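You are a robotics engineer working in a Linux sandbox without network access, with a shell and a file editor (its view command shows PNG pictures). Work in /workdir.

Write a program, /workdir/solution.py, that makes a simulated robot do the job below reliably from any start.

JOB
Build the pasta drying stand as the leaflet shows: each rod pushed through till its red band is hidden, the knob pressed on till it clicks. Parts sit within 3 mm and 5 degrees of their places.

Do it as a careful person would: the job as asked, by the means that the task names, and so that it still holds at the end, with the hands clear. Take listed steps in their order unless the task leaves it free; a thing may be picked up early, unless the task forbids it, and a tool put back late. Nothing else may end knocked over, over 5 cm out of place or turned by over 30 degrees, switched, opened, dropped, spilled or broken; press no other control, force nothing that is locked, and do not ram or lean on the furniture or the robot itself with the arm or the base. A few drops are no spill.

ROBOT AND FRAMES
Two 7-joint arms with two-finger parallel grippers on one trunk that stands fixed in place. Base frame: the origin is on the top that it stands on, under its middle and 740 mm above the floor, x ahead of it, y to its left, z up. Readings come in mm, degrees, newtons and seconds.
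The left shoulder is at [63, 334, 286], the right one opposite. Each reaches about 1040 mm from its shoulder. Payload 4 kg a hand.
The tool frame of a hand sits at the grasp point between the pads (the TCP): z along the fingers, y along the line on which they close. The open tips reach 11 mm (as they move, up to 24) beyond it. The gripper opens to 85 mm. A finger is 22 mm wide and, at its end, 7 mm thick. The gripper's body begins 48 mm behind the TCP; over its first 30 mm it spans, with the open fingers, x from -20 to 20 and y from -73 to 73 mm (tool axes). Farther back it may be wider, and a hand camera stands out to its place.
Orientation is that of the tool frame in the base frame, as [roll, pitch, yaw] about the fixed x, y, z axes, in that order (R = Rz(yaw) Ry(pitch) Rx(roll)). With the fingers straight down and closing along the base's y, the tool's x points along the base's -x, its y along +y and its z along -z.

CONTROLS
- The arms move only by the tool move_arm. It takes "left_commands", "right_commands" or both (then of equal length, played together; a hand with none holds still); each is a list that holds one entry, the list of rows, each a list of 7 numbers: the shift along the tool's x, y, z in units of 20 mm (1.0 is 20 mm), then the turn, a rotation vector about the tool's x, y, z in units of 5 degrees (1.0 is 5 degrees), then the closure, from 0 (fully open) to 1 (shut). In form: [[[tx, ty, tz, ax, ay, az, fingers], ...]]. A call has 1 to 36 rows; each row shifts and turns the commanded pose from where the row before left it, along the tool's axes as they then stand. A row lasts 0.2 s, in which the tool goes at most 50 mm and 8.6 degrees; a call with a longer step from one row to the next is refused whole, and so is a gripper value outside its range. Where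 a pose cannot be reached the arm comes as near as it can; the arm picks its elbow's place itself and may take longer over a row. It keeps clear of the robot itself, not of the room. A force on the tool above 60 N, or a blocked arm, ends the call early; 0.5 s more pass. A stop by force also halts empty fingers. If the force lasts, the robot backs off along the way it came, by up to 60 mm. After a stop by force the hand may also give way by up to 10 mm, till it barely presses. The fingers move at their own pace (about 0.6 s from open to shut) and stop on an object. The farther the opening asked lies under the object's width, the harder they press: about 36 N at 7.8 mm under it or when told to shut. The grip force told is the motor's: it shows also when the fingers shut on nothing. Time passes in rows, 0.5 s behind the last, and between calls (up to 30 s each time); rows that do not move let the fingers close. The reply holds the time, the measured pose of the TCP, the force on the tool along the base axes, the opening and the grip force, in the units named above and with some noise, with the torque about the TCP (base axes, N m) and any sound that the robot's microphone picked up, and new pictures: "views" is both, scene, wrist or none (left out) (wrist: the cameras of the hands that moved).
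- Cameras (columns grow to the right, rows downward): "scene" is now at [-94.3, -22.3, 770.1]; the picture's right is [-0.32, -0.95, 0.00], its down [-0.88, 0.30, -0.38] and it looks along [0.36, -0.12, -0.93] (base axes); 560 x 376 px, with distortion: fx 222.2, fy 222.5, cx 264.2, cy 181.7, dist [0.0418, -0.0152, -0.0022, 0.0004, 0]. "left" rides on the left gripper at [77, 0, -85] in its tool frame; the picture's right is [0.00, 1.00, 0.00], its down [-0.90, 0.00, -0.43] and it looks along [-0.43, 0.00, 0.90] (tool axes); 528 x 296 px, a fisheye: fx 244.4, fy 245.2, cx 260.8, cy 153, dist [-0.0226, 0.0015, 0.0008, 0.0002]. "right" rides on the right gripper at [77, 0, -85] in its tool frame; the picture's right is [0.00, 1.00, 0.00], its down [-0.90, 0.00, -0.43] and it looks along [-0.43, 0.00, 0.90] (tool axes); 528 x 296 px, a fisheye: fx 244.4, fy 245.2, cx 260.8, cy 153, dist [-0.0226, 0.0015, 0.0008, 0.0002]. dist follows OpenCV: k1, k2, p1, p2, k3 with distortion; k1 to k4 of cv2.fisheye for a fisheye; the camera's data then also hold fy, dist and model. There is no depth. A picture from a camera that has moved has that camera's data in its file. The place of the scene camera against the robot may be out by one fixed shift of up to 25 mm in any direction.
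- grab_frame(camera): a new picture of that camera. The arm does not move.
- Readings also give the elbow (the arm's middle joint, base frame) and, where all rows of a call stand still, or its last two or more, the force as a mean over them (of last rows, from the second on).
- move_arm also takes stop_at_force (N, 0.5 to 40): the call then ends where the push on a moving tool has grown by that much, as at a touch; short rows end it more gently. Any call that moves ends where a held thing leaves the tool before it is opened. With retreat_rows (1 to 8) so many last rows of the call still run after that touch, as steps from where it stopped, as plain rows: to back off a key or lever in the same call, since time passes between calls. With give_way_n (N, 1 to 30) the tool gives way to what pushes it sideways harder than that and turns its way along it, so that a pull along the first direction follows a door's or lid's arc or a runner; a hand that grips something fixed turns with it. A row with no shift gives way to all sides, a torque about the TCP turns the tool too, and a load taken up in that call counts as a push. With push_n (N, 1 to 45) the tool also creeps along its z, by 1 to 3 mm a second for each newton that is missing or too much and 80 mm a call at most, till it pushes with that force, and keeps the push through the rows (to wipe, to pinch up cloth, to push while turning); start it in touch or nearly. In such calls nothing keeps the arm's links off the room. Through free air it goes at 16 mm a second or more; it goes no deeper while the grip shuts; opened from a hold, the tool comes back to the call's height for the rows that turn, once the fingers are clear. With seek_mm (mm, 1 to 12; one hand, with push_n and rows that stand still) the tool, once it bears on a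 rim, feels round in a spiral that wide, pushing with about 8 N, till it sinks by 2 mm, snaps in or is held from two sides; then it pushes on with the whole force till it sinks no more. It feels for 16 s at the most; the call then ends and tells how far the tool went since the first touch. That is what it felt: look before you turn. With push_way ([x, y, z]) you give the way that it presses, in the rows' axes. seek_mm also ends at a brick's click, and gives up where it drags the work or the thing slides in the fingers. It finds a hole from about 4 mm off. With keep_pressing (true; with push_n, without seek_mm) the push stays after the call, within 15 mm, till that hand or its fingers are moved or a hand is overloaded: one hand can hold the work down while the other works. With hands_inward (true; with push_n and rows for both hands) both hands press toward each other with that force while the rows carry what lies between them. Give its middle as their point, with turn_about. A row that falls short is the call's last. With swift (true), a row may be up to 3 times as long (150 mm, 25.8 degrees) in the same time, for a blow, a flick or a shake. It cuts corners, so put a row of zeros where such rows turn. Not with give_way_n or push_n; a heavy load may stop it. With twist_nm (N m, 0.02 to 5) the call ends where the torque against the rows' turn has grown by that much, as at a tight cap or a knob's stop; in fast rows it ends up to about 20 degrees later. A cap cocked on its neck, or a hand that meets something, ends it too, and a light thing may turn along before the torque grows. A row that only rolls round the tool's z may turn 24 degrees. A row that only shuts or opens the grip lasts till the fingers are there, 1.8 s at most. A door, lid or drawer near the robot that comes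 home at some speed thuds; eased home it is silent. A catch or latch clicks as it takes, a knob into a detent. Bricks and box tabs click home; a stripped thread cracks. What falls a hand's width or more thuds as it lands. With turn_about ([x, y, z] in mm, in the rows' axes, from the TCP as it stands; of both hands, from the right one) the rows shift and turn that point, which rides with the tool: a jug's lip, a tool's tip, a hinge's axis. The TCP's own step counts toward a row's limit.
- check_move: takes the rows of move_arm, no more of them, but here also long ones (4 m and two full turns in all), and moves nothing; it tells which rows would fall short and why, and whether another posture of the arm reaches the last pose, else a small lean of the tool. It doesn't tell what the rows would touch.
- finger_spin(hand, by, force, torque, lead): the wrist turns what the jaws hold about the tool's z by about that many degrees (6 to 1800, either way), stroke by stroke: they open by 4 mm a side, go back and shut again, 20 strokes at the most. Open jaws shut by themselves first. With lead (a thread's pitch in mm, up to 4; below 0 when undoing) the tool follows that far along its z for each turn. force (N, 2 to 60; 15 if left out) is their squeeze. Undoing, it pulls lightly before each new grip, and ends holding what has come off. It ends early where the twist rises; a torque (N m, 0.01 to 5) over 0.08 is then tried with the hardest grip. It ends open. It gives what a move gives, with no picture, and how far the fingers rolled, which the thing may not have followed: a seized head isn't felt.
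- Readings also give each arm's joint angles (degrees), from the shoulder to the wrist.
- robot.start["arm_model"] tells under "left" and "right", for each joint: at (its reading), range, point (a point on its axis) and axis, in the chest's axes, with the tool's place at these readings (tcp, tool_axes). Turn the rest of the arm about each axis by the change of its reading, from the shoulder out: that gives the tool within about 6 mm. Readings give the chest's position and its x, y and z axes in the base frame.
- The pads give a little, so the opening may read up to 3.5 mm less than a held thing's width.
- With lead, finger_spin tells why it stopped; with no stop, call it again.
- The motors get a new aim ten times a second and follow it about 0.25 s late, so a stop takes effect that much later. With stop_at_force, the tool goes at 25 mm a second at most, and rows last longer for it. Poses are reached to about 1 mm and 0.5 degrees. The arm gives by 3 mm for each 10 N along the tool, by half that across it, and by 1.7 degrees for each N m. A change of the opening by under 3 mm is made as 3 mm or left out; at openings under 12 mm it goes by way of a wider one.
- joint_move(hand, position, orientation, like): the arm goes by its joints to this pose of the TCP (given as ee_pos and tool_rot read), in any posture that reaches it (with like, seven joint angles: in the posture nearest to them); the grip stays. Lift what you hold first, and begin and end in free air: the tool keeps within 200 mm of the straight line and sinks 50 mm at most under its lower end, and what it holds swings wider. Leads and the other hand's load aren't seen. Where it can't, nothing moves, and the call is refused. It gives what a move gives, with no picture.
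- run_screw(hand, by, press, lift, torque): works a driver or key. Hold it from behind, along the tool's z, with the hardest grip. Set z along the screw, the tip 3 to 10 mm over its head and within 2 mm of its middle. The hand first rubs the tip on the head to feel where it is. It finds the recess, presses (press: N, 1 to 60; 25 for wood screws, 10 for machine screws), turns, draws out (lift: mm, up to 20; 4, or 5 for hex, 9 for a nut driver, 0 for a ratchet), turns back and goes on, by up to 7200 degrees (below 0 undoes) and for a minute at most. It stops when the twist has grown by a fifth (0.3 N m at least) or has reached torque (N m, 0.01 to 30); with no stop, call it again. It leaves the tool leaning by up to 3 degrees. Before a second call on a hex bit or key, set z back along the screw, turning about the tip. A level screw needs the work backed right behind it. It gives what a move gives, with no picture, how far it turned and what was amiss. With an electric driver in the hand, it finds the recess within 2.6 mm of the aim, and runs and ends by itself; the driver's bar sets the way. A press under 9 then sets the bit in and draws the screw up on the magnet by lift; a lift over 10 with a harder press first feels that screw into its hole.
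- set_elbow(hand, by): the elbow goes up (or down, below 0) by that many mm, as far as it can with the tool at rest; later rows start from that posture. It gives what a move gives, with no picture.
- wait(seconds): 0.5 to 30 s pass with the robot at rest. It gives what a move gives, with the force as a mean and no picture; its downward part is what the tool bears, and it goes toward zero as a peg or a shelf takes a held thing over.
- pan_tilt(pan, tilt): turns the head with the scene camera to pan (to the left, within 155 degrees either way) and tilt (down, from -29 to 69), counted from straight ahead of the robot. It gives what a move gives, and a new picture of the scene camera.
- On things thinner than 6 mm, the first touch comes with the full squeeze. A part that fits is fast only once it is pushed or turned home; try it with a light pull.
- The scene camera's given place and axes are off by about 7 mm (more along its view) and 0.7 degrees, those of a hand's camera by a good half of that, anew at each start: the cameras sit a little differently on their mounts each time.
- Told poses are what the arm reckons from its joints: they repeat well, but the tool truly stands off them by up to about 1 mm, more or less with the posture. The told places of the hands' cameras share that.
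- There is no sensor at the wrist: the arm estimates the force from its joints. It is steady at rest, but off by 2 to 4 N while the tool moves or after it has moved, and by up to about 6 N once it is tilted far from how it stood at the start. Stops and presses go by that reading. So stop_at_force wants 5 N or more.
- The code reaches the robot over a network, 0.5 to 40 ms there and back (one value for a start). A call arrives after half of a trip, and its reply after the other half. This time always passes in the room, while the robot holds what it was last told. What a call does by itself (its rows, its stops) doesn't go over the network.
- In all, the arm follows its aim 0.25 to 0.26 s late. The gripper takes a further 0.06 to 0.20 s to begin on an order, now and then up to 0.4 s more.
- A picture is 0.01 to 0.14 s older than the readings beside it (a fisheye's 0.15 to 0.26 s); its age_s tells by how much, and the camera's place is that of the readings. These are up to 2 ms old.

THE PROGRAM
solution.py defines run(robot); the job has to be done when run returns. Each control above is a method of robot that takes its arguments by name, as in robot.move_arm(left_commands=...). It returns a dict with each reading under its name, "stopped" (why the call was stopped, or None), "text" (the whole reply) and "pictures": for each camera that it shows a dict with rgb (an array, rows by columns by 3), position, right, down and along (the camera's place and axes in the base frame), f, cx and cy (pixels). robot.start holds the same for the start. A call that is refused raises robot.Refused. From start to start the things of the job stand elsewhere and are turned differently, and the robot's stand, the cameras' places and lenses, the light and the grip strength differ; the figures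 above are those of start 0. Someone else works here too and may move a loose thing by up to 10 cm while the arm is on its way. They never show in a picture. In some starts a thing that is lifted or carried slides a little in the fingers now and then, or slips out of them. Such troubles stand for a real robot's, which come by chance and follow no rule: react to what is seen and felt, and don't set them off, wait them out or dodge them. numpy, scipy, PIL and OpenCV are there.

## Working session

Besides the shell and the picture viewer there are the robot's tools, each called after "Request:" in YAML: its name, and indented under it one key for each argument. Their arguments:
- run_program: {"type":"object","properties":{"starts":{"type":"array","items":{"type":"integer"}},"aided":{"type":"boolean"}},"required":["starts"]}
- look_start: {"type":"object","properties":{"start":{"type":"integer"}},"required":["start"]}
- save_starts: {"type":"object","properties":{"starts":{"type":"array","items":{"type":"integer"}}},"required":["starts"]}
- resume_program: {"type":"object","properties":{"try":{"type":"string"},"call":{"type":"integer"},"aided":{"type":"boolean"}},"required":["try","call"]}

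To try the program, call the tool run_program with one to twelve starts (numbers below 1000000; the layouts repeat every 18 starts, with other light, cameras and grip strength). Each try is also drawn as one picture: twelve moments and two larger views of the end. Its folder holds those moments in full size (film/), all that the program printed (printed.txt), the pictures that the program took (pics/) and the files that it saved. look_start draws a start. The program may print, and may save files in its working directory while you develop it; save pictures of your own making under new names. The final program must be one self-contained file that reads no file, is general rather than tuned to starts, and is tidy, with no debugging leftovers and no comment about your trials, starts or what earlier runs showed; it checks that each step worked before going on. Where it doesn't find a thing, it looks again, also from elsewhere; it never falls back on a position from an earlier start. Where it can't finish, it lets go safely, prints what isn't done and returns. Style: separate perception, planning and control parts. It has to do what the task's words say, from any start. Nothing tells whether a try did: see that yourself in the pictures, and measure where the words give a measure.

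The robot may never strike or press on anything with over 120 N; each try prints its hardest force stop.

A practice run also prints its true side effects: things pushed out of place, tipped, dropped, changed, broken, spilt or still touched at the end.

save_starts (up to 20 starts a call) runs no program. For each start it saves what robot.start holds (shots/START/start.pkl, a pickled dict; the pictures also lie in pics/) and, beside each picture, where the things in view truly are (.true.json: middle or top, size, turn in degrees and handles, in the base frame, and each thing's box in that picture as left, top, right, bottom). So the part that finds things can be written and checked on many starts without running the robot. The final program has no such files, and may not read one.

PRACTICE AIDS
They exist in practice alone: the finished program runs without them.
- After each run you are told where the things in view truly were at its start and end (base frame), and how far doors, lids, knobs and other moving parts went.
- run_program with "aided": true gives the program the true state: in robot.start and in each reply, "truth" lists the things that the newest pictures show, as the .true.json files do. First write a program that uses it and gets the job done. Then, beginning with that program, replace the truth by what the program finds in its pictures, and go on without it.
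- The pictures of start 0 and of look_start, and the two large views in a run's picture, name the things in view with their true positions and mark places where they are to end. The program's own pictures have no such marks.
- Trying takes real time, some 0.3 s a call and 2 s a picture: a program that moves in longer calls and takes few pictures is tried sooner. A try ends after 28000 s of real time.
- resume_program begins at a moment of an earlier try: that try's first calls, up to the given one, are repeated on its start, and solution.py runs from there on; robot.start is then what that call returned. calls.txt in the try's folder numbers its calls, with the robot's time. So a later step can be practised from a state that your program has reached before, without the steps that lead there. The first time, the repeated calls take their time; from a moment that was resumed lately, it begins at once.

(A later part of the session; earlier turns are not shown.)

```bash
cd /workdir && cat src/c3_find.py src/d_kin.py
```

```text
# =============================================================================
# Perception: finding things on the table
# =============================================================================

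BASES = [(62, y, 0, 62, y, 0, 52) for y in (-333, 333)] + [(-10, 0, 0, 20, 0, 0, 60)]


class Raster:
    """A grid of cells over the table and its surroundings."""

    CELL = 3.0
    ORIGIN = np.array([-240.0, -990.0])
    SHAPE = (300, 610)
    places = ORIGIN + CELL * np.moveaxis(np.indices(SHAPE), 0, -1)

    @classmethod
    def at(cls, image, points):
        cells = np.moveaxis((np.asarray(points)[..., :2] - cls.ORIGIN) / cls.CELL, -1, 0)
        values = ndimage.map_coordinates(image, cells.reshape(2, -1), order=1, mode="nearest")
        return values.reshape(cells.shape[1:])

    @classmethod
    def distance(cls, mask):
        """How far each cell is from the mask."""
        if not mask.any():
            return np.full(cls.SHAPE, 1e3, np.float32)
        return cls.CELL * cv2.distanceTransform(np.uint8(~mask), cv2.DIST_L2, 5)

    @classmethod
    def grown(cls, mask, by):
        return cls.distance(mask) <= by if by > 0 else cls.distance(~mask) > -by

    @classmethod
    def under(cls, capsules, margin=0.0):
        """The cells under these capsules."""
        mask = np.zeros(cls.SHAPE, np.uint8)
        for capsule in np.reshape(capsules, (-1, 7)):
            ends = [np.round((capsule[i:i + 2] - cls.ORIGIN) / cls.CELL)[::-1].astype(int)
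                    for i in (0, 3)]
            cv2.line(mask, *ends, 1, max(1, round(2 * (capsule[6] + margin) / cls.CELL)))
        return mask > 0


def from_above(view, height):
    """Pixels of the raster's cells at this height, and how well the view shows each."""
    points = np.insert(Raster.places, 2, height, axis=-1)
    pixels, rays = view.project(points), view.eye - points
    steepness = rays[..., 2] / np.linalg.norm(rays, axis=-1)
    return pixels, view.sample(view.clear, pixels) * (steepness > 0.42) * steepness ** 8


def mosaic(views, material, height):
    """A material's map at this height, from the steepest views; and which cells were seen."""
    total, weight = np.zeros((2, *Raster.SHAPE))
    for view in views:
        pixels, quality = from_above(view, height)
        total += quality * view.sample(getattr(view, material), pixels)
        weight += quality
    return np.float32(total / (weight + 1e-9)), weight > 0


class Ground:
    """The table: where it is, what is bare, and where something bulky stands."""

    def __init__(self, views=()):
        self.to_upright = Raster.distance(Raster.places[..., 0] < 80)
        self.to_fixture = np.zeros(Raster.SHAPE, np.float32)
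        if views:
            self.find_table(views)

    def find_table(self, views):
        self.bare = np.zeros(Raster.SHAPE, bool)
        for view in views:
            pixels, quality = from_above(view, 4.0)
            self.bare |= (quality > 0) & (view.sample(view.table, pixels) > 0.6)
        wide = Raster.grown(Raster.grown(self.bare, -8), 8)
        labels, _ = ndimage.label(Raster.grown(wide, 30))
        wide &= labels == np.bincount(labels[wide]).argmax()
        hull = cv2.convexHull(np.argwhere(wide)[:, ::-1].astype(np.int32))
        self.top = cv2.fillConvexPoly(np.zeros(Raster.SHAPE, np.uint8), hull, 1) > 0
        self.bulky = Raster.grown(Raster.grown(~self.bare, -75), 75)
        self.area = self.top & ~self.bulky
        front = Raster.places[self.top][:, 0].max()
        upright = self.bulky & (Raster.places[..., 0] < front - 60) & ~Raster.under(BASES, 45)
        self.to_upright = Raster.distance(Raster.grown(Raster.grown(upright, -30), 30))

    def find_fixtures(self, views, parts):
        """Marks the brown rack and cradle, which the parts hide in places."""
        brown = (mosaic(views, "brown", 15.0)[0] > 0.5) & Raster.grown(self.area, -9)
        brown &= ~Raster.under(BASES, 15)
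        for part in parts:
            brown &= ~Raster.under(part.capsules_at(part.pose), 1 if isinstance(part, (Rod, Post)) else 9)
        brown = ndimage.binary_opening(brown, np.ones((2, 2)))
        labels, count = ndimage.label(Raster.grown(brown, 24))
        fixtures = np.zeros(Raster.SHAPE, np.uint8)
        for label in range(1, count + 1):
            cells = np.argwhere(brown & (labels == label))
            if len(cells) >= 10:
                cv2.fillConvexPoly(fixtures, cv2.convexHull(np.int32(cells[:, ::-1])), 1)
        self.to_fixture = Raster.distance(fixtures > 0)
        cradle = [part.capsules_at(part.pose)[0] for part in parts if isinstance(part, Post)]
        self.to_border = Raster.distance((fixtures > 0) | ~self.area | Raster.under(BASES)
                                         | Raster.under(cradle, 8))

    def gaps(self, centres, radii):
        """How far spheres are from the fixtures and from anything upright."""
        return np.minimum(*(np.hypot(Raster.at(beside, centres), np.maximum(centres[..., 2] - top, 0))
                            for beside, top in ((self.to_fixture, 26), (self.to_upright, 285)))) - radii


def template_peaks(image, ground, length, width, count):
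    """Centres and azimuths of the places that look most like a strip of this size."""
    half = int((length / 2 + 15) / Raster.CELL)
    offsets = Raster.CELL * (np.moveaxis(np.indices((2 * half + 1,) * 2), 0, -1) - half)
    azimuths = np.arange(0, 180, 3)
    scores = []
    for azimuth in azimuths:
        along, across = (np.abs(offsets @ heading(azimuth + turn)[:2]) for turn in (0, 90))
        body = (along < length / 2 - 3) & (across < width / 2 - 2)
        flank = (along < length / 2) & (np.abs(across - width / 2 - 7) < 4)
        tip = (np.abs(along - length / 2 - 9) < 5) & (across < width / 2)
        kernel = body / body.sum() - 0.5 * flank / flank.sum() - 0.2 * tip / tip.sum()
        scores.append(cv2.filter2D(image, -1, np.float32(kernel), borderType=cv2.BORDER_CONSTANT))
    best, turns = np.max(scores, axis=0) * ground.area, azimuths[np.argmax(scores, axis=0)]
    for _ in range(count):
        for cell in peaks_of(best, 0.4, 0, 1):
            centre, run = np.r_[Raster.places[cell], 0], heading(turns[cell]) * length / 2
            best[Raster.under([[*centre - run, *centre + run, 28]])] = 0
            yield Raster.places[cell], turns[cell]


def peaks_of(scores, least, spacing, count):
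    scores = scores.copy()
    for _ in range(count):
        cell = np.unravel_index(scores.argmax(), scores.shape)
        if scores[cell] < least:
            return
        yield cell
        scores[np.linalg.norm(Raster.places - Raster.places[cell], axis=-1) < spacing] = 0


def looks(views, material, points):
    """A material's mean over sets of points (the last axis but one) in the views that show them."""
    total = weight = 0
    for view in views:
        pixels = view.project(points)
        seen = view.sample(view.clear, pixels) * (200 / np.linalg.norm(points - view.eye, axis=-1)) ** 4
        image = view.rgb[..., 1].copy() if material == "light" else getattr(view, material)
        total, weight = total + (seen * view.sample(image, pixels)).sum(-1), weight + seen.sum(-1)
    return total / (weight + 1e-6)


def best_views(views, point, count=3):
    """The nearest views that show this point."""
    showing = [view for view in views if view.sample(view.clear, view.project(point[None]))[0] > 0.5
               and view.eye[2] - point[2] > 0.4 * np.linalg.norm(view.eye - point)]
    return sorted(showing, key=lambda view: np.linalg.norm(view.eye - point))[:count]


def best_guess(guesses, slack, views, kinds, least, reach=7.0, among=()):
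    """The guess whose outline fits best, after its fit, or None."""
    rated = []
    for part in guesses:
        near = best_views(views, part.centre)
        if near:
            fit = Fit({part: slack}, near, reach, among=among)
            part.rating = sum(weight * fit.share(part, kind) for kind, weight in kinds.items())
            rated.append(part)
    best = max(rated, key=lambda part: part.rating, default=None)
    return best if best and best.rating > least else None


def find_bars(views, ground):
    wood = mosaic(views, "wood", 24.0)[0] * ground.area
    found = []
    for centre, azimuth in template_peaks(wood, ground, Bar.LENGTH, Bar.WIDTH, 4):
        guesses = [kind(frame([*centre, 0], Z, heading(azimuth))) for kind in (LowerBar, UpperBar)]
        found.append(best_guess(guesses, FLAT, views, {RIM: 0.5, HOLLOW: 0.5}, 0.45))
    found = sorted(filter(None, found), key=lambda bar: bar.rating)
    return list({type(bar): bar for bar in found}.values())


def find_feet(views, ground, stand):
    """The crossed foot bars of a stand, turned as nearly as can be like its last pose; or None."""
    last, wood = stand[0].pose, mosaic(views, "wood", 24.0)[0] * ground.area
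    known = azimuth_of(last[:3, 0])
    others = (frame([*centre, 0], Z, heading(known + wrap(azimuth - known, 90)))
              for centre, azimuth in template_peaks(wood, ground, Bar.LENGTH, Bar.WIDTH, 6))
    for place in itertools.chain([last], others):
        riders = [type(part)(place @ inverse(last) @ part.pose) for part in stand[2:]]
        if feet := best_guess([Feet(place)], FLAT, views, {RIM: 1.0}, 0.45, 10.0, riders):
            return feet
    return None


def rolled_to_holes(post, views):
    """Turns a post about its axis until its holes lie on the dark spots in the views."""
    rolls = np.arange(0, 180, 3)
    darkness = np.zeros(len(rolls))
    mouths = np.array([(hole[:3, 3], way * hole[:3, 2]) for hole in Post.holes for way in (-1, 1)])
    for view in views:
        place = view.tools[post.carrier] @ post.pose if post.carrier else post.pose
        axes = np.array([mouths[:, 1] @ (place[:3, :3] @ rotation(roll * Z)).T for roll in rolls])
        points = apply(place, mouths[:, 0]) + (Post.RADIUS - 1) * axes
        pixels = view.project(points)
        weights = ramp((unit(view.eye - points) * axes).sum(-1), 0.5, 0.9)
        weights *= view.sample(view.clear, pixels)
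        light = view.sample(view.rgb, pixels)[..., 1]
        if weights.sum() > 0:
            darkness += (weights * (np.average(light, weights=weights) - light)).sum(1)
    post.pose = post.pose @ pose(axes=rotation(rolls[darkness.argmax()] * Z))
    return post


def find_post(views, ground):
    wood = mosaic(views, "wood", 27.0)[0] * ground.area
    guesses = []
    for centre, azimuth in template_peaks(wood, ground, 330, 2 * Post.RADIUS, 3):
        for axis in (heading(azimuth), -heading(azimuth)):
            post = Post(frame([*centre, 27] - axis * 138, axis, Z))
            near = best_views(views, post.centre)
            if near:
                Fit({post: LYING}, near, 12.0)
                guesses.append(rolled_to_holes(post, near))
    weights = {RIM: 0.3, HOLLOW: 0.35, TIP: 0.35}
    post = best_guess(guesses, [5, 5, 4, 5, 5, 5], views, weights, 0.4, 6.0)
    return [post] if post else []


def find_rods(views, ground):
    """Each rod is found by its red band, from which its wood runs out both ways."""
    azimuths = np.arange(0, 180, 1.5)
    reaches = np.r_[-140:-24:8, 28:144:8]
    lines = np.array([reaches[:, None] * heading(azimuth) for azimuth in azimuths])
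    aside = np.array([12 * heading(azimuth + 90) for azimuth in azimuths])[:, None]
    rods, spots = [], []
    for view in views:
        pixels, quality = from_above(view, 12.0)
        redness = ndimage.gaussian_filter(view.sample(view.red, pixels), 1.5)
        for cell in peaks_of(redness * (quality > 0.06) * Raster.grown(ground.area, -6), 0.4, 21, 14):
            spots.append((-quality[cell], len(spots), view, np.r_[Raster.places[cell], 12.0]))
    for _, _, view, spot in sorted(spots):
        sight = unit(spot - view.eye)
        if any(np.linalg.norm(np.cross(apply(rod.pose, np.outer((-20, -10, 0, 10, 20), Z)) - spot,
                                       sight), axis=1).min() < 12 for rod in rods):
            continue
        stripe = (looks([view], "wood", spot + lines) - 0.25 * looks([view], "wood", spot + lines + aside)
                  - 0.25 * looks([view], "wood", spot + lines - aside))
        if stripe.max() < 0.4:
            continue
        axis = heading(azimuths[stripe.argmax()])
        along = np.arange(-40, 41, 2.0)
        paint = view.sample(view.red, view.project(spot + along[:, None] * axis)) + 1e-6
        spot = spot + np.average(along, weights=paint) * axis
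        guesses = [Rod(frame(spot + sight * (height - 12) / sight[2], axis, Z)) for height in (6, 18)]
        rod = best_guess(guesses, LYING, views, {RIM: 0.8, BAND: 0.2}, 0.33, 5.0)
        rods += [rod] if rod and 2 < rod.centre[2] < 40 else []
    distinct = []
    for rod in sorted(rods, key=lambda rod: -rod.rating):
        if all(np.linalg.norm((rod.centre - other.centre)[:2]) > 11 for other in distinct):
            distinct.append(rod)
    return distinct


def find_knob(views, ground):
    brown = mosaic(views, "brown", Knob.RADIUS)[0]
    table = mosaic(views, "table", Knob.RADIUS)[0]
    radii = Raster.CELL * np.hypot(*(np.indices((23, 23)) - 11))
    core, halo = np.float32(radii < 15), np.float32(np.abs(radii - 27) < 4)
    scores = (cv2.filter2D(brown, -1, core / core.sum() - 0.7 * halo / halo.sum())
              + 0.2 * cv2.filter2D(table, -1, halo / halo.sum() - core / core.sum()))
    guesses = []
    for cell in peaks_of(scores * Raster.grown(ground.area, -6), 0.35, 30, 4):
        centre = np.r_[Raster.places[cell], Knob.RADIUS]
        guesses += [Knob(frame(centre + 3 * axis, axis, Z)) for axis in ring(8)]
    knob = best_guess(guesses, [5, 5, 0.5, 6, 6, 25], views, {BROWN: 1.0}, 0.3, 5.0)
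    if knob:        # one that has rolled may rest on its ball with the neck in the air
        tops = [knob.pose[:3, 2], -Z, *(ring(8) - 0.6 * Z), *(ring(6) - 1.6 * Z)]
        guesses = [Knob(frame(knob.centre, top, Z + 0.1 * X)) for top in tops]
        knob = best_guess(guesses, [4, 4, 0.5, 15, 15, 15], views, {BROWN: 1.0}, 0.5, 5.0)
    return [knob] if knob else []


FINDERS = {LowerBar: find_bars, UpperBar: find_bars, Post: find_post, Rod: find_rods, Knob: find_knob}


def resting_slack(part):
    return FLAT if isinstance(part, Bar) else ROLLING if isinstance(part, Knob) else LYING


def held_slack(part):
    """How far a carried part may have moved, in the tool's axes."""
    return {Post: [4, 1, 3, 6, 4, 1], Rod: [3, 1.2, 3, 1, 3, 0.5],
            Knob: [2, 0.7, 2, 8, 8, 8]}.get(type(part), GRIPPED)


def marks_of(part):
    """The kinds of edge that fix a part lengthwise."""
    return {Rod: [TIP, BAND], Knob: [BROWN]}.get(type(part), [HOLLOW])


def recognised(fit, part):
    """Whether enough of a part's outline was found, with its marks if they are in view."""
    hidden_marks = fit.support[part][marks_of(part), 0].sum() < 5
    return fit.share(part) > 0.4 and (hidden_marks or fit.share(part, *marks_of(part)) > 0.28)


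def find_parts(views, ground, kinds=FINDERS):
    finders = dict.fromkeys(FINDERS[kind] for kind in kinds)
    return [part for finder in finders for part in finder(views, ground) if type(part) in kinds]


def calibrate(views):
    """Finds the cameras' mounts from overlapping views of the parts."""
    for reach in (14.0, 7.0, 4.0):
        kinds = [kind for kind in FINDERS if reach < 10 or kind is not Rod]
        parts = find_parts(views, Ground(views), kinds)
        for view in views:
            view.camera.certainty = Camera.UNKNOWN
        if parts:
            Fit({part: resting_slack(part) for part in parts}, views, reach, calibrate=6)

# =============================================================================
# Planning: kinematics
# =============================================================================

class Chain:
    """Forward and inverse kinematics of one arm."""

    def __init__(self, start, side):
        model = start["arm_model"][side]
        chest = pose(start["chest position"], np.array(start["chest axes"]).T)
        self.limits = np.array(model["range"], float)
        self.points = apply(chest, model["point"])
        self.axes = unit(np.array(model["axis"]) @ chest[:3, :3].T)
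        self.tool = chest @ pose(model["tcp"], np.array(model["tool_axes"]).T)
        upright = self.forward(-np.array(model["at"], float))
        self.tool, self.points, self.axes = upright
        self.tool = frame(self.tool[:3, 3], self.tool[:3, 2], self.tool[:3, 0])
        self.shoulder = np.array([*self.points[0, :2], self.points[1, 2]])
        heights = [*self.points[[1, 3, 5], 2], self.tool[2, 3]]
        self.upper_arm, self.forearm, self.hand = np.diff(heights)
        self.signs = np.sign(self.axes[:, 1] + self.axes[:, 2])

    def forward(self, q):
        """Tool pose, joint points and joint axes; q may be a stack of postures."""
        q = np.asarray(q, float)
        stack = np.radians(q.reshape(-1, 7))
        turns = Rotation.from_rotvec((stack[..., None] * self.axes).reshape(-1, 3))
        turns = turns.as_matrix().reshape(-1, 7, 3, 3)
        links = np.tile(np.eye(4), (len(stack), 7, 1, 1))
        links[..., :3, :3] = turns
        links[..., :3, 3] = self.points - np.einsum("njab,jb->nja", turns, self.points)
        for j in range(1, 7):
            links[:, j] = links[:, j - 1] @ links[:, j]
        points = np.einsum("njab,jb->nja", links[..., :3, :3], self.points) + links[..., :3, 3]
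        axes = np.einsum("njab,jb->nja", links[..., :3, :3], self.axes)
        result = links[:, 6] @ self.tool, points, axes
        return tuple(r[0] for r in result) if q.ndim == 1 else result

    def jacobian(self, q):
        """The tool pose, and the tool's shift (in units of 300 mm) and turn by each joint."""
        tool, points, axes = self.forward(q)
        return tool, np.vstack([np.cross(axes, tool[:3, 3] - points).T / 300, axes.T])

    def follow(self, q, target):
        """The posture near q that reaches the target, or None."""
        q = np.array(q, float)
        for _ in range(25):
            tool, J = self.jacobian(q)
            error = np.r_[(target[:3, 3] - tool[:3, 3]) / 300,
                          np.radians(rotation_vector(target[:3, :3] @ tool[:3, :3].T))]
            if np.linalg.norm(error) < 5e-4:
                return q
            step = np.degrees(J.T @ np.linalg.solve(J @ J.T + 2e-4 * np.eye(6), error))
            q += step * min(1.0, 15 / np.abs(step).max())
        return None

    def room(self, q):
        """How far the nearest joint is from its end."""
        return float(np.minimum(q - self.limits[:, 0], self.limits[:, 1] - q).min())

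    def agility(self, q):
        """How readily the tool moves in its worst direction; near 0, joints would whirl round."""
        return np.linalg.svd(self.jacobian(q)[1], compute_uv=False)[-1]

    def postures(self, target):
        """Elbow-up postures that reach the target, the most relaxed first."""
        line = target[:3, 3] - self.hand * target[:3, 2] - self.shoulder
        reach, a, b = np.linalg.norm(line), self.upper_arm, self.forearm
        if not 245 < reach < a + b - 12:
            return
        line = line / reach
        up = unit(Z - line * line[2])
        lift = np.arccos((a * a + reach * reach - b * b) / (2 * a * reach))
        guesses = []
        for swivel in (0, 15, -15, 30, -30, 45, -45):
            upper = np.cos(lift) * line + np.sin(lift) * rotation(line * swivel) @ up
            fore = unit(line * reach - upper * a)
            hinge = unit(np.cross(upper, fore))
            elbow = np.column_stack([np.cross(hinge, upper), hinge, upper])
            wrist = np.column_stack([np.cross(hinge, fore), hinge, fore])
            bend = np.degrees(np.arccos(upper @ fore))
            rest = wrist.T @ target[:3, :3] @ self.tool[:3, :3].T
            for flips in itertools.product((1, -1), repeat=2):
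                q = self.signs * np.r_[zyz(elbow, flips[0]), bend, zyz(rest, flips[1])]
                if self.room(q) > 0 and max(abs(q[2]), abs(q[4])) < 125:
                    cost = (abs(swivel) + 0.25 * (abs(q[2]) + abs(q[4]))
                            + 2 * max(0, 25 - self.room(q)))
                    guesses.append((cost, q))
        for _, guess in sorted(guesses, key=lambda g: g[0]):
            q = self.follow(guess, target)
            if q is not None and self.room(q) > 3:
                yield q


def zyz(matrix, flip):
    """Euler angles about z, y, z; flip is the sign of the middle one."""
    return np.degrees([np.arctan2(flip * matrix[1, 2], flip * matrix[0, 2]),
                       flip * np.arccos(np.clip(matrix[2, 2], -1, 1)),
                       np.arctan2(flip * matrix[2, 1], -flip * matrix[2, 0])])
```

```bash
cd /workdir && cat src/e_space.py src/g_hand.py
```

```text
# =============================================================================
# Planning: clearances and paths
# =============================================================================

CAMERA = frame([77, 0, -85], [-0.43, 0, 0.903], Y)     # in the tool frame
OPEN = 85.0
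MAST = [(-10, 0, 0, -10, 0, 40, 60), (-70, 0, 105, 45, 0, 105, 36),
        (-10, 0, 60, -160, 0, 700, 30), (-160, 0, 750, -120, 0, 760, 95)]


def finger_reach(opening):
    """How far the finger tips stand beyond the TCP."""
    return float(np.interp(opening, [0, 25, 38, 51, 70, 85], [24.3, 23.8, 22.6, 20.8, 16.4, 11]))


def hand_spheres(opening):
    """Rows of x, y, z, radius in the tool frame that cover a hand."""
    half, tip = opening / 2, finger_reach(opening)
    finger = [(x, half + 3.5, tip - back, 4) for x in (-7, 0, 7) for back in (4, 12)]
    finger += [(x, half + 7.5, tip - 18, 5.5) for x in (-4, 4)]
    finger += [(x, half + 8, tip - 26, 8) for x in (-4, 4)]
    finger += [(0, half + 12, tip - 44, 13), (0, 30 + 0.55 * half, -56, 19)]
    spheres = finger + [(x, -y, z, r) for x, y, z, r in finger]
    spheres += [(0, 0, -70, 24), (0, 22, -88, 30), (0, -22, -88, 30), (0, 0, -115, 42)]
    spheres += [(0, 0, z, 47) for z in (-160, -205, -255, -305)]
    spheres += [(84, y, -100, 22) for y in (-10, 10)] + [(55, 0, -120, 24)]
    return np.array(spheres, float)


def spheres_along(capsules, spacing=1.0):
    """Rows of x, y, z, radius that fill these capsules."""
    rows = []
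    for capsule in np.asarray(capsules, float).reshape(-1, 7):
        start, end, radius = capsule[:3], capsule[3:6], capsule[6]
        count = 1 + int(np.ceil(np.linalg.norm(end - start) / (spacing * radius + 8)))
        rows += [(*point, radius) for point in np.linspace(start, end, count)]
    return np.array(rows).reshape(-1, 4)


def limb_spheres(chain, postures):
    """Tool poses, and spheres that cover upper arm and forearm, for a stack of postures."""
    tools, points, _ = chain.forward(postures)
    shoulder, elbow, wrist = points[:, 1, None], points[:, 3, None], points[:, 5, None]
    share = np.linspace(0.2, 1, 6)[None, :, None]
    centres = np.concatenate([shoulder + share * (elbow - shoulder),
                              elbow + share * (wrist - elbow)], axis=1)
    return tools, centres, np.repeat([56.0, 48.0], 6)


def arm_spheres(chain, q, opening, behind=-np.inf):
    """Spheres that cover an arm, and its hand as far back along the tool as given."""
    hand = hand_spheres(opening)
    hand = hand[hand[:, 2] > behind]
    tools, centres, radii = limb_spheres(chain, q[None])
    return np.vstack([np.column_stack([apply(tools[0], hand[:, :3]), hand[:, 3]]),
                      np.column_stack([centres[0], radii])])


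def sphere_gap(some, others):
    return (np.linalg.norm(some[:, None, :3] - others[:, :3], axis=-1) - some[:, 3:] - others[:, 3]).min()


class Space:
    """What one arm has to keep clear of."""

    def __init__(self, chain, capsules, ground, opening, load=()):
        self.chain = chain
        self.capsules = np.array([*MAST, *capsules], float)
        self.column = np.array([[*chain.shoulder[:2], 0, *chain.shoulder, 56]])
        self.ground = ground
        self.carried = np.vstack([hand_spheres(opening), spheres_along(load)])

    def gaps(self, centres, radii, capsules):
        apart = segment_distances(centres, capsules[:, :3], capsules[:, 3:6]) - capsules[:, 6]
        return apart.min(-1) - radii

    def room_gaps(self, centres, radii):
        return np.minimum(self.gaps(centres, radii, self.capsules), self.ground.gaps(centres, radii))

    def carried_at(self, tools):
        tools = np.reshape(tools, (-1, 4, 4))
        return self.carried[:, :3] @ tools[:, :3, :3].transpose(0, 2, 1) + tools[:, None, :3, 3]

    def hand_gap(self, tools, table=True):
        """Clearance of the hand and its load at each tool pose."""
        centres, radii = self.carried_at(tools), self.carried[:, 3]
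        gaps = np.minimum(self.room_gaps(centres, radii), self.gaps(centres, radii, self.column))
        height = centres[..., 2] - radii
        return np.minimum(gaps, height if table else np.where(radii > 10, height, np.inf)).min(1)

    def limb_gap(self, postures):
        _, centres, radii = limb_spheres(self.chain, np.reshape(postures, (-1, 7)))
        return np.minimum(self.room_gaps(centres, radii), centres[..., 2] - radii).min(1)

    def gap(self, postures):
        postures = np.reshape(postures, (-1, 7))
        return np.minimum(self.hand_gap(self.chain.forward(postures)[0]), self.limb_gap(postures))

    def track(self, q, targets, agility=0.12):
        """The posture after straight moves through the targets, or None if the arm can't follow."""
        postures, here = [q], self.chain.forward(q)[0]
        for target in targets:
            far, turn = separation(here, target)
            steps = 1 + int(max(far / 40, turn / 10))
            for step in range(1, steps + 1):
                q = self.chain.follow(q, between(here, target, step / steps))
                if q is None or self.chain.room(q) < 1.5 or self.chain.agility(q) < agility:
                    return None
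                postures.append(q)
            here = target
        return q if self.limb_gap(postures).min() > 8 else None

    def can_follow(self, q, targets):
        return self.track(q, targets) is not None

    def posture_for(self, targets, near):
        """A posture at the first target, like the given one, that can go on through the others."""
        ranked = enumerate(itertools.islice(self.chain.postures(targets[0]), 7))
        ranked = sorted(ranked, key=lambda item: 10 * item[0] + joint_distance(item[1], near))
        return next((q for _, q in ranked if self.can_follow(q, targets[1:])), None)

    def path(self, start, goal):
        """Postures that lead from start to goal on straight lines of the joints, or None."""
        end_gaps = self.gap([start, goal])
        end_tools = self.chain.forward([start, goal])[0]

        def advance(a, b, margin):
            """How far the arm gets from a toward b: b itself if the way is free."""
            line = np.linspace(a, b, 2 + int(np.abs(a - b).max() / 2.5))
            tools = self.chain.forward(line)[0]
            needed = np.full(len(line), margin)
            for tool, gap in zip(end_tools, end_gaps):
                away = np.linalg.norm(tools[:, :3, 3] - tool[:3, 3], axis=1)
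                needed = np.minimum(needed, gap - 4 + 0.15 * away)
            free = self.gap(line) > needed
            return b if free.all() else line[max(free.argmin() - 2, 0)]

        for margin, tries in ((30.0, 60), (14.0, 240)) if end_gaps[1] > 4 else ():
            route = join_trees(start, goal, itertools.islice(self.stations(start, goal), tries),
                               functools.partial(advance, margin=margin))
            if route:
                return route
        return None

    def stations(self, start, goal):
        """Yields postures that a path may lead through: the likely ones first, then random ones."""
        yield goal
        for rise, outward, back in ((0, 0, 110), (110, 0, 0), (230, 0, 0), (60, 120, 0), (220, 120, 0)):
            for q in (start, goal):
                tool = self.chain.forward(q)[0]
                way = unit((tool[:3, 3] - self.chain.shoulder) * [1, 1, 0])
                q = self.chain.follow(q, shifted(tool, rise * Z + outward * way - back * tool[:3, 2]))
                if q is not None and self.chain.room(q) > 3:
                    yield q
        chance = np.random.default_rng(0)
        while True:
            q = start + chance.random() * (goal - start) + chance.normal(0, [22, 18, 12, 28, 22, 22, 45])
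            x, y, z = self.chain.forward(q)[0][:3, 3]
            if self.chain.room(q) > 3 and q[1] > -15 and 40 < x < 680 and abs(y) < 830 and 90 < z < 640:
                yield q


def joint_distance(a, b):
    return np.linalg.norm((a - b) * [1, 1, 0.7, 1, 0.5, 0.7, 0.5], axis=-1)


def join_trees(start, goal, stations, advance):
    """Grows a tree of routes from either end, toward one station after the other, till they meet."""
    trees = [[start]], [[goal]]
    for station in stations:
        branches = []
        for tree in trees:
            branch = min(tree, key=lambda branch: joint_distance(branch[-1], station))
            station = advance(branch[-1], aim := station)
            branches.append([*branch, station])
            tree.append(branches[-1])
        if station is aim:
            first, second = branches if branches[0][0] is start else branches[::-1]
            return straightened([*first, *second[-2::-1]], advance)
        trees = trees[::-1]
    return None


def straightened(route, advance):
    """The route without the stations that can be left out."""
    if len(route) < 3:
        return route
    onward = next((i for i in range(len(route) - 1, 1, -1) if advance(route[0], route[i]) is route[i]), 1)
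    return [route[0], *straightened(route[onward:], advance)]


def camera_pose(eye, target, side):
    """The tool pose whose camera looks from eye at target; side points to the picture's top."""
    along = unit(np.subtract(target, eye))
    return frame(eye, along, np.cross(along, side)) @ inverse(CAMERA)


# =============================================================================
# Control: one arm
# =============================================================================

class Hand:
    """One arm with its gripper and camera."""

    def __init__(self, rig, side):
        self.rig, self.side = rig, side
        self.chain = Chain(rig.reading, side)
        self.aim = self.pose                # the pose that the arm was last told
        self.closure = 0.0
        self.camera = Camera(side)
        self.part = None                    # the part that it carries
        self.origin = None                  # the tool pose at which it took that part
        self.steadying = False              # whether it holds the stand

    def read(self, name):
        return np.array(self.rig.reading[f"{self.side}_{name}"], float)

    @property
    def pose(self):
        axes = Rotation.from_euler("xyz", self.read("tool_rot"), degrees=True).as_matrix()
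        return pose(self.read("ee_pos"), axes)

    @property
    def joints(self):
        return self.read("joint angles")

    @property
    def opening(self):
        return float(self.read("gripper_width"))

    @property
    def force(self):
        return self.read("ft_force")

    @property
    def busy(self):
        return bool(self.part or self.steadying)

    def holds(self, part):
        return -5.0 < self.opening - part.width < 2.5

    def picture(self):
        picture = self.rig.robot.grab_frame(camera=self.side)["pictures"][self.side]
        screens = [spheres_along(MAST)]
        screens += [hand.spheres(-95 if hand is self else -np.inf) for hand in self.rig.hands]
        tools = {hand.side: hand.pose for hand in self.rig.hands}
        return View(picture, self.camera, tools, np.vstack(screens))

    def column(self):
        """Spheres that cover the arm's fixed base."""
        return spheres_along([[*self.chain.shoulder[:2], 30, *self.chain.shoulder, 54]], 0.6)

    def spheres(self, behind=-np.inf):
        """Spheres that cover the whole arm, with the hand as far back along the tool as given."""
        return np.vstack([arm_spheres(self.chain, self.joints, self.opening, behind), self.column()])

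    def play(self, poses, rest=0, **options):
        """Goes through the poses, one a row.  Returns why it stopped early, or None."""
        poses = [*poses, *[poses[-1] if len(poses) else self.aim] * rest]
        start = self.aim
        for first in range(0, len(poses), 36):
            batch = [self.aim, *poses[first:first + 36]]
            steps = [inverse(a) @ b for a, b in itertools.pairwise(batch)]
            rows = [[*(step[:3, 3] / 20).tolist(), *(rotation_vector(step[:3, :3]) / 5).tolist(),
                     self.closure] for step in steps]
            reply = self.rig.call("move_arm", **{f"{self.side}_commands": [rows]}, **options)
            self.aim = batch[-1]
            far, turn = separation(self.aim, self.pose)
            if reply["stopped"] or far > 14 or turn > 6:
                debug("  stop", self.side, reply["stopped"], far, turn, self.force, self.opening, reply["time"])
                self.aim = self.pose
                return reply["stopped"] or "it fell short"
        if separation(start, self.aim)[0] > 30 and np.linalg.norm(self.force) < 5:
            self.aim = between(self.aim, self.pose, 0.25)
        return None

    def slide(self, *targets, speed=150.0, rest=0, **options):
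        """Straight moves of the tool; speed is in mm a second."""
        poses, here = [], self.aim
        for target in targets:
            far, turn = separation(here, target)
            count = 1 + int(max(far / (0.2 * speed), turn / min(8.0, 0.08 * speed)))
            poses += [between(here, target, (i + 1) / count) for i in range(count)]
            here = target
        return self.play(poses, rest, **options)

    def feel_to(self, target, force, speed=25.0, rest=0):
        """Slides to the target unless something is in the way.  Returns whether it got there.

        The force is only estimated, so a touch counts when it is felt twice.
        """
        for _ in range(2):
            stopped = self.slide(target, speed=speed, rest=rest, stop_at_force=force)
            if not stopped or "blocked" in stopped:
                return not stopped
        return separation(self.pose, target)[0] < 1.5

    def settle_at(self, target, way):
        """Slides to the target, and makes up for what the arm falls short along this direction."""
        aim = target
        for _ in range(4):
            self.slide(aim, speed=25, rest=2)
            error = (self.pose[:3, 3] - target[:3, 3]) @ way
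            debug("  settle", error)
            if abs(error) < 0.45:
                return
            aim = shifted(aim, -0.8 * np.clip(error, -2, 2) * way)

    def set_opening(self, opening, rest=3):
        """Without rows of rest, the fingers move along with the next move."""
        self.closure = float(np.clip(1 - opening / OPEN, 0, 1))
        self.play([], rest)

    def squeeze(self, part):
        self.set_opening(part.width - 11 if part.width > 20 else 0, 4)

    def squeeze_gently(self, part):
        """Meets the part in small steps, so that it gets no jolt."""
        for spare in (6, 3, 0, -3, -6, -12):
            self.set_opening(part.width + spare, 1)

    def swing(self, target, q):
        """Goes by the joints to the target and the posture q, in shorter stages where refused."""
        stride = 80.0
        for _ in range(30):
            share = min(1.0, stride / (np.abs(q - self.joints).max() + 1e-6))
            stage = self.joints + share * (q - self.joints)
            tool = target if share == 1 else self.chain.forward(stage)[0]
            try:
                stopped = self.rig.call("joint_move", hand=self.side, position=tool[:3, 3].tolist(),
                                        orientation=roll_pitch_yaw(tool[:3, :3]), like=stage.tolist())["stopped"]
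            except Trouble:
                debug("  refused", self.side, stage.round(), stride)
                stride = min(stride, np.abs(q - self.joints).max()) / 2.5
                if stride < 4:
                    break
                continue
            debug("  swing", self.side, stage.round(), stopped)
            self.aim = self.pose if stopped else tool
            if stopped or share == 1:
                return stopped
        return "it found no way"

    def travel(self, space, route, targets, rest=0):
        """Follows a route of postures to the first target, ready to slide through the others.

        A leg is made as rows of tool moves where these bring the arm to about the planned
        posture, and else by the joints.
        """
        poses, here, stopped = [], self.joints, None
        ends = [*self.chain.forward(route)[0][1:-1], targets[0]]
        for station, end in zip(route[1:], ends):
            leg = self.rows_along(here, station, poses[-1] if poses else self.aim, end)
            arrival = space.track(here, leg, agility=0.2)
            if arrival is not None and joint_distance(arrival, station) < 55:
                poses, here = poses + leg, arrival
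            else:
                stopped = stopped or self.play(poses) or self.swing(end, station)
                poses, here = [], self.joints
        stopped = stopped or self.play(poses, rest)
        if not stopped and (self.chain.room(self.joints) < 4 or not space.can_follow(self.joints, targets[1:])):
            stopped = self.swing(targets[0], route[-1]) or self.play([], rest)
        if stopped:
            raise Trouble(f"the {self.side} arm was stopped on its way ({stopped})")

    def rows_along(self, q0, q1, begin, end):
        """Tool poses, a row apart, along a straight line of the joints; eased at both ends."""
        share = np.linspace(0, 1, 41)
        tools = self.chain.forward(q0 + share[:, None] * (q1 - q0))[0]
        costs = [max(far / 44, turn / 7.6) for far, turn in map(separation, tools, tools[1:])]
        progress = np.r_[0, np.cumsum(costs)]
        count = int(np.ceil(progress[-1])) + 1
        sizes = np.ones(count)
        sizes[[0, -1]] = 0.5
        marks = np.interp(np.cumsum(sizes) / sizes.sum() * progress[-1], progress, share)
        marks[-1] = 1.0
        first, last = inverse(tools[0]) @ begin, inverse(tools[-1]) @ end
        tools = self.chain.forward(q0 + marks[:, None] * (q1 - q0))[0]
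        return [tool @ between(first, last, mark) for tool, mark in zip(tools, marks)]


class Rig:
    """The robot: its two hands, its latest readings and what it has heard."""

    def __init__(self, robot):
        self.robot, self.reading = robot, robot.start
        self.clicks = 0
        self.hands = self.left, self.right = Hand(self, "left"), Hand(self, "right")

    def call(self, control, **arguments):
        try:
            self.reading = getattr(self.robot, control)(**arguments)
        except self.robot.Refused as refusal:
            raise Trouble(f"the robot refused a move ({refusal})") from refusal
        self.clicks += any(line.startswith("heard") and ("snap" in line or "click" in line)
                           for line in self.reading["text"].splitlines())
        debug_reply(self.reading)
        return self.reading

    def other(self, hand):
        return self.right if hand is self.left else self.left
```

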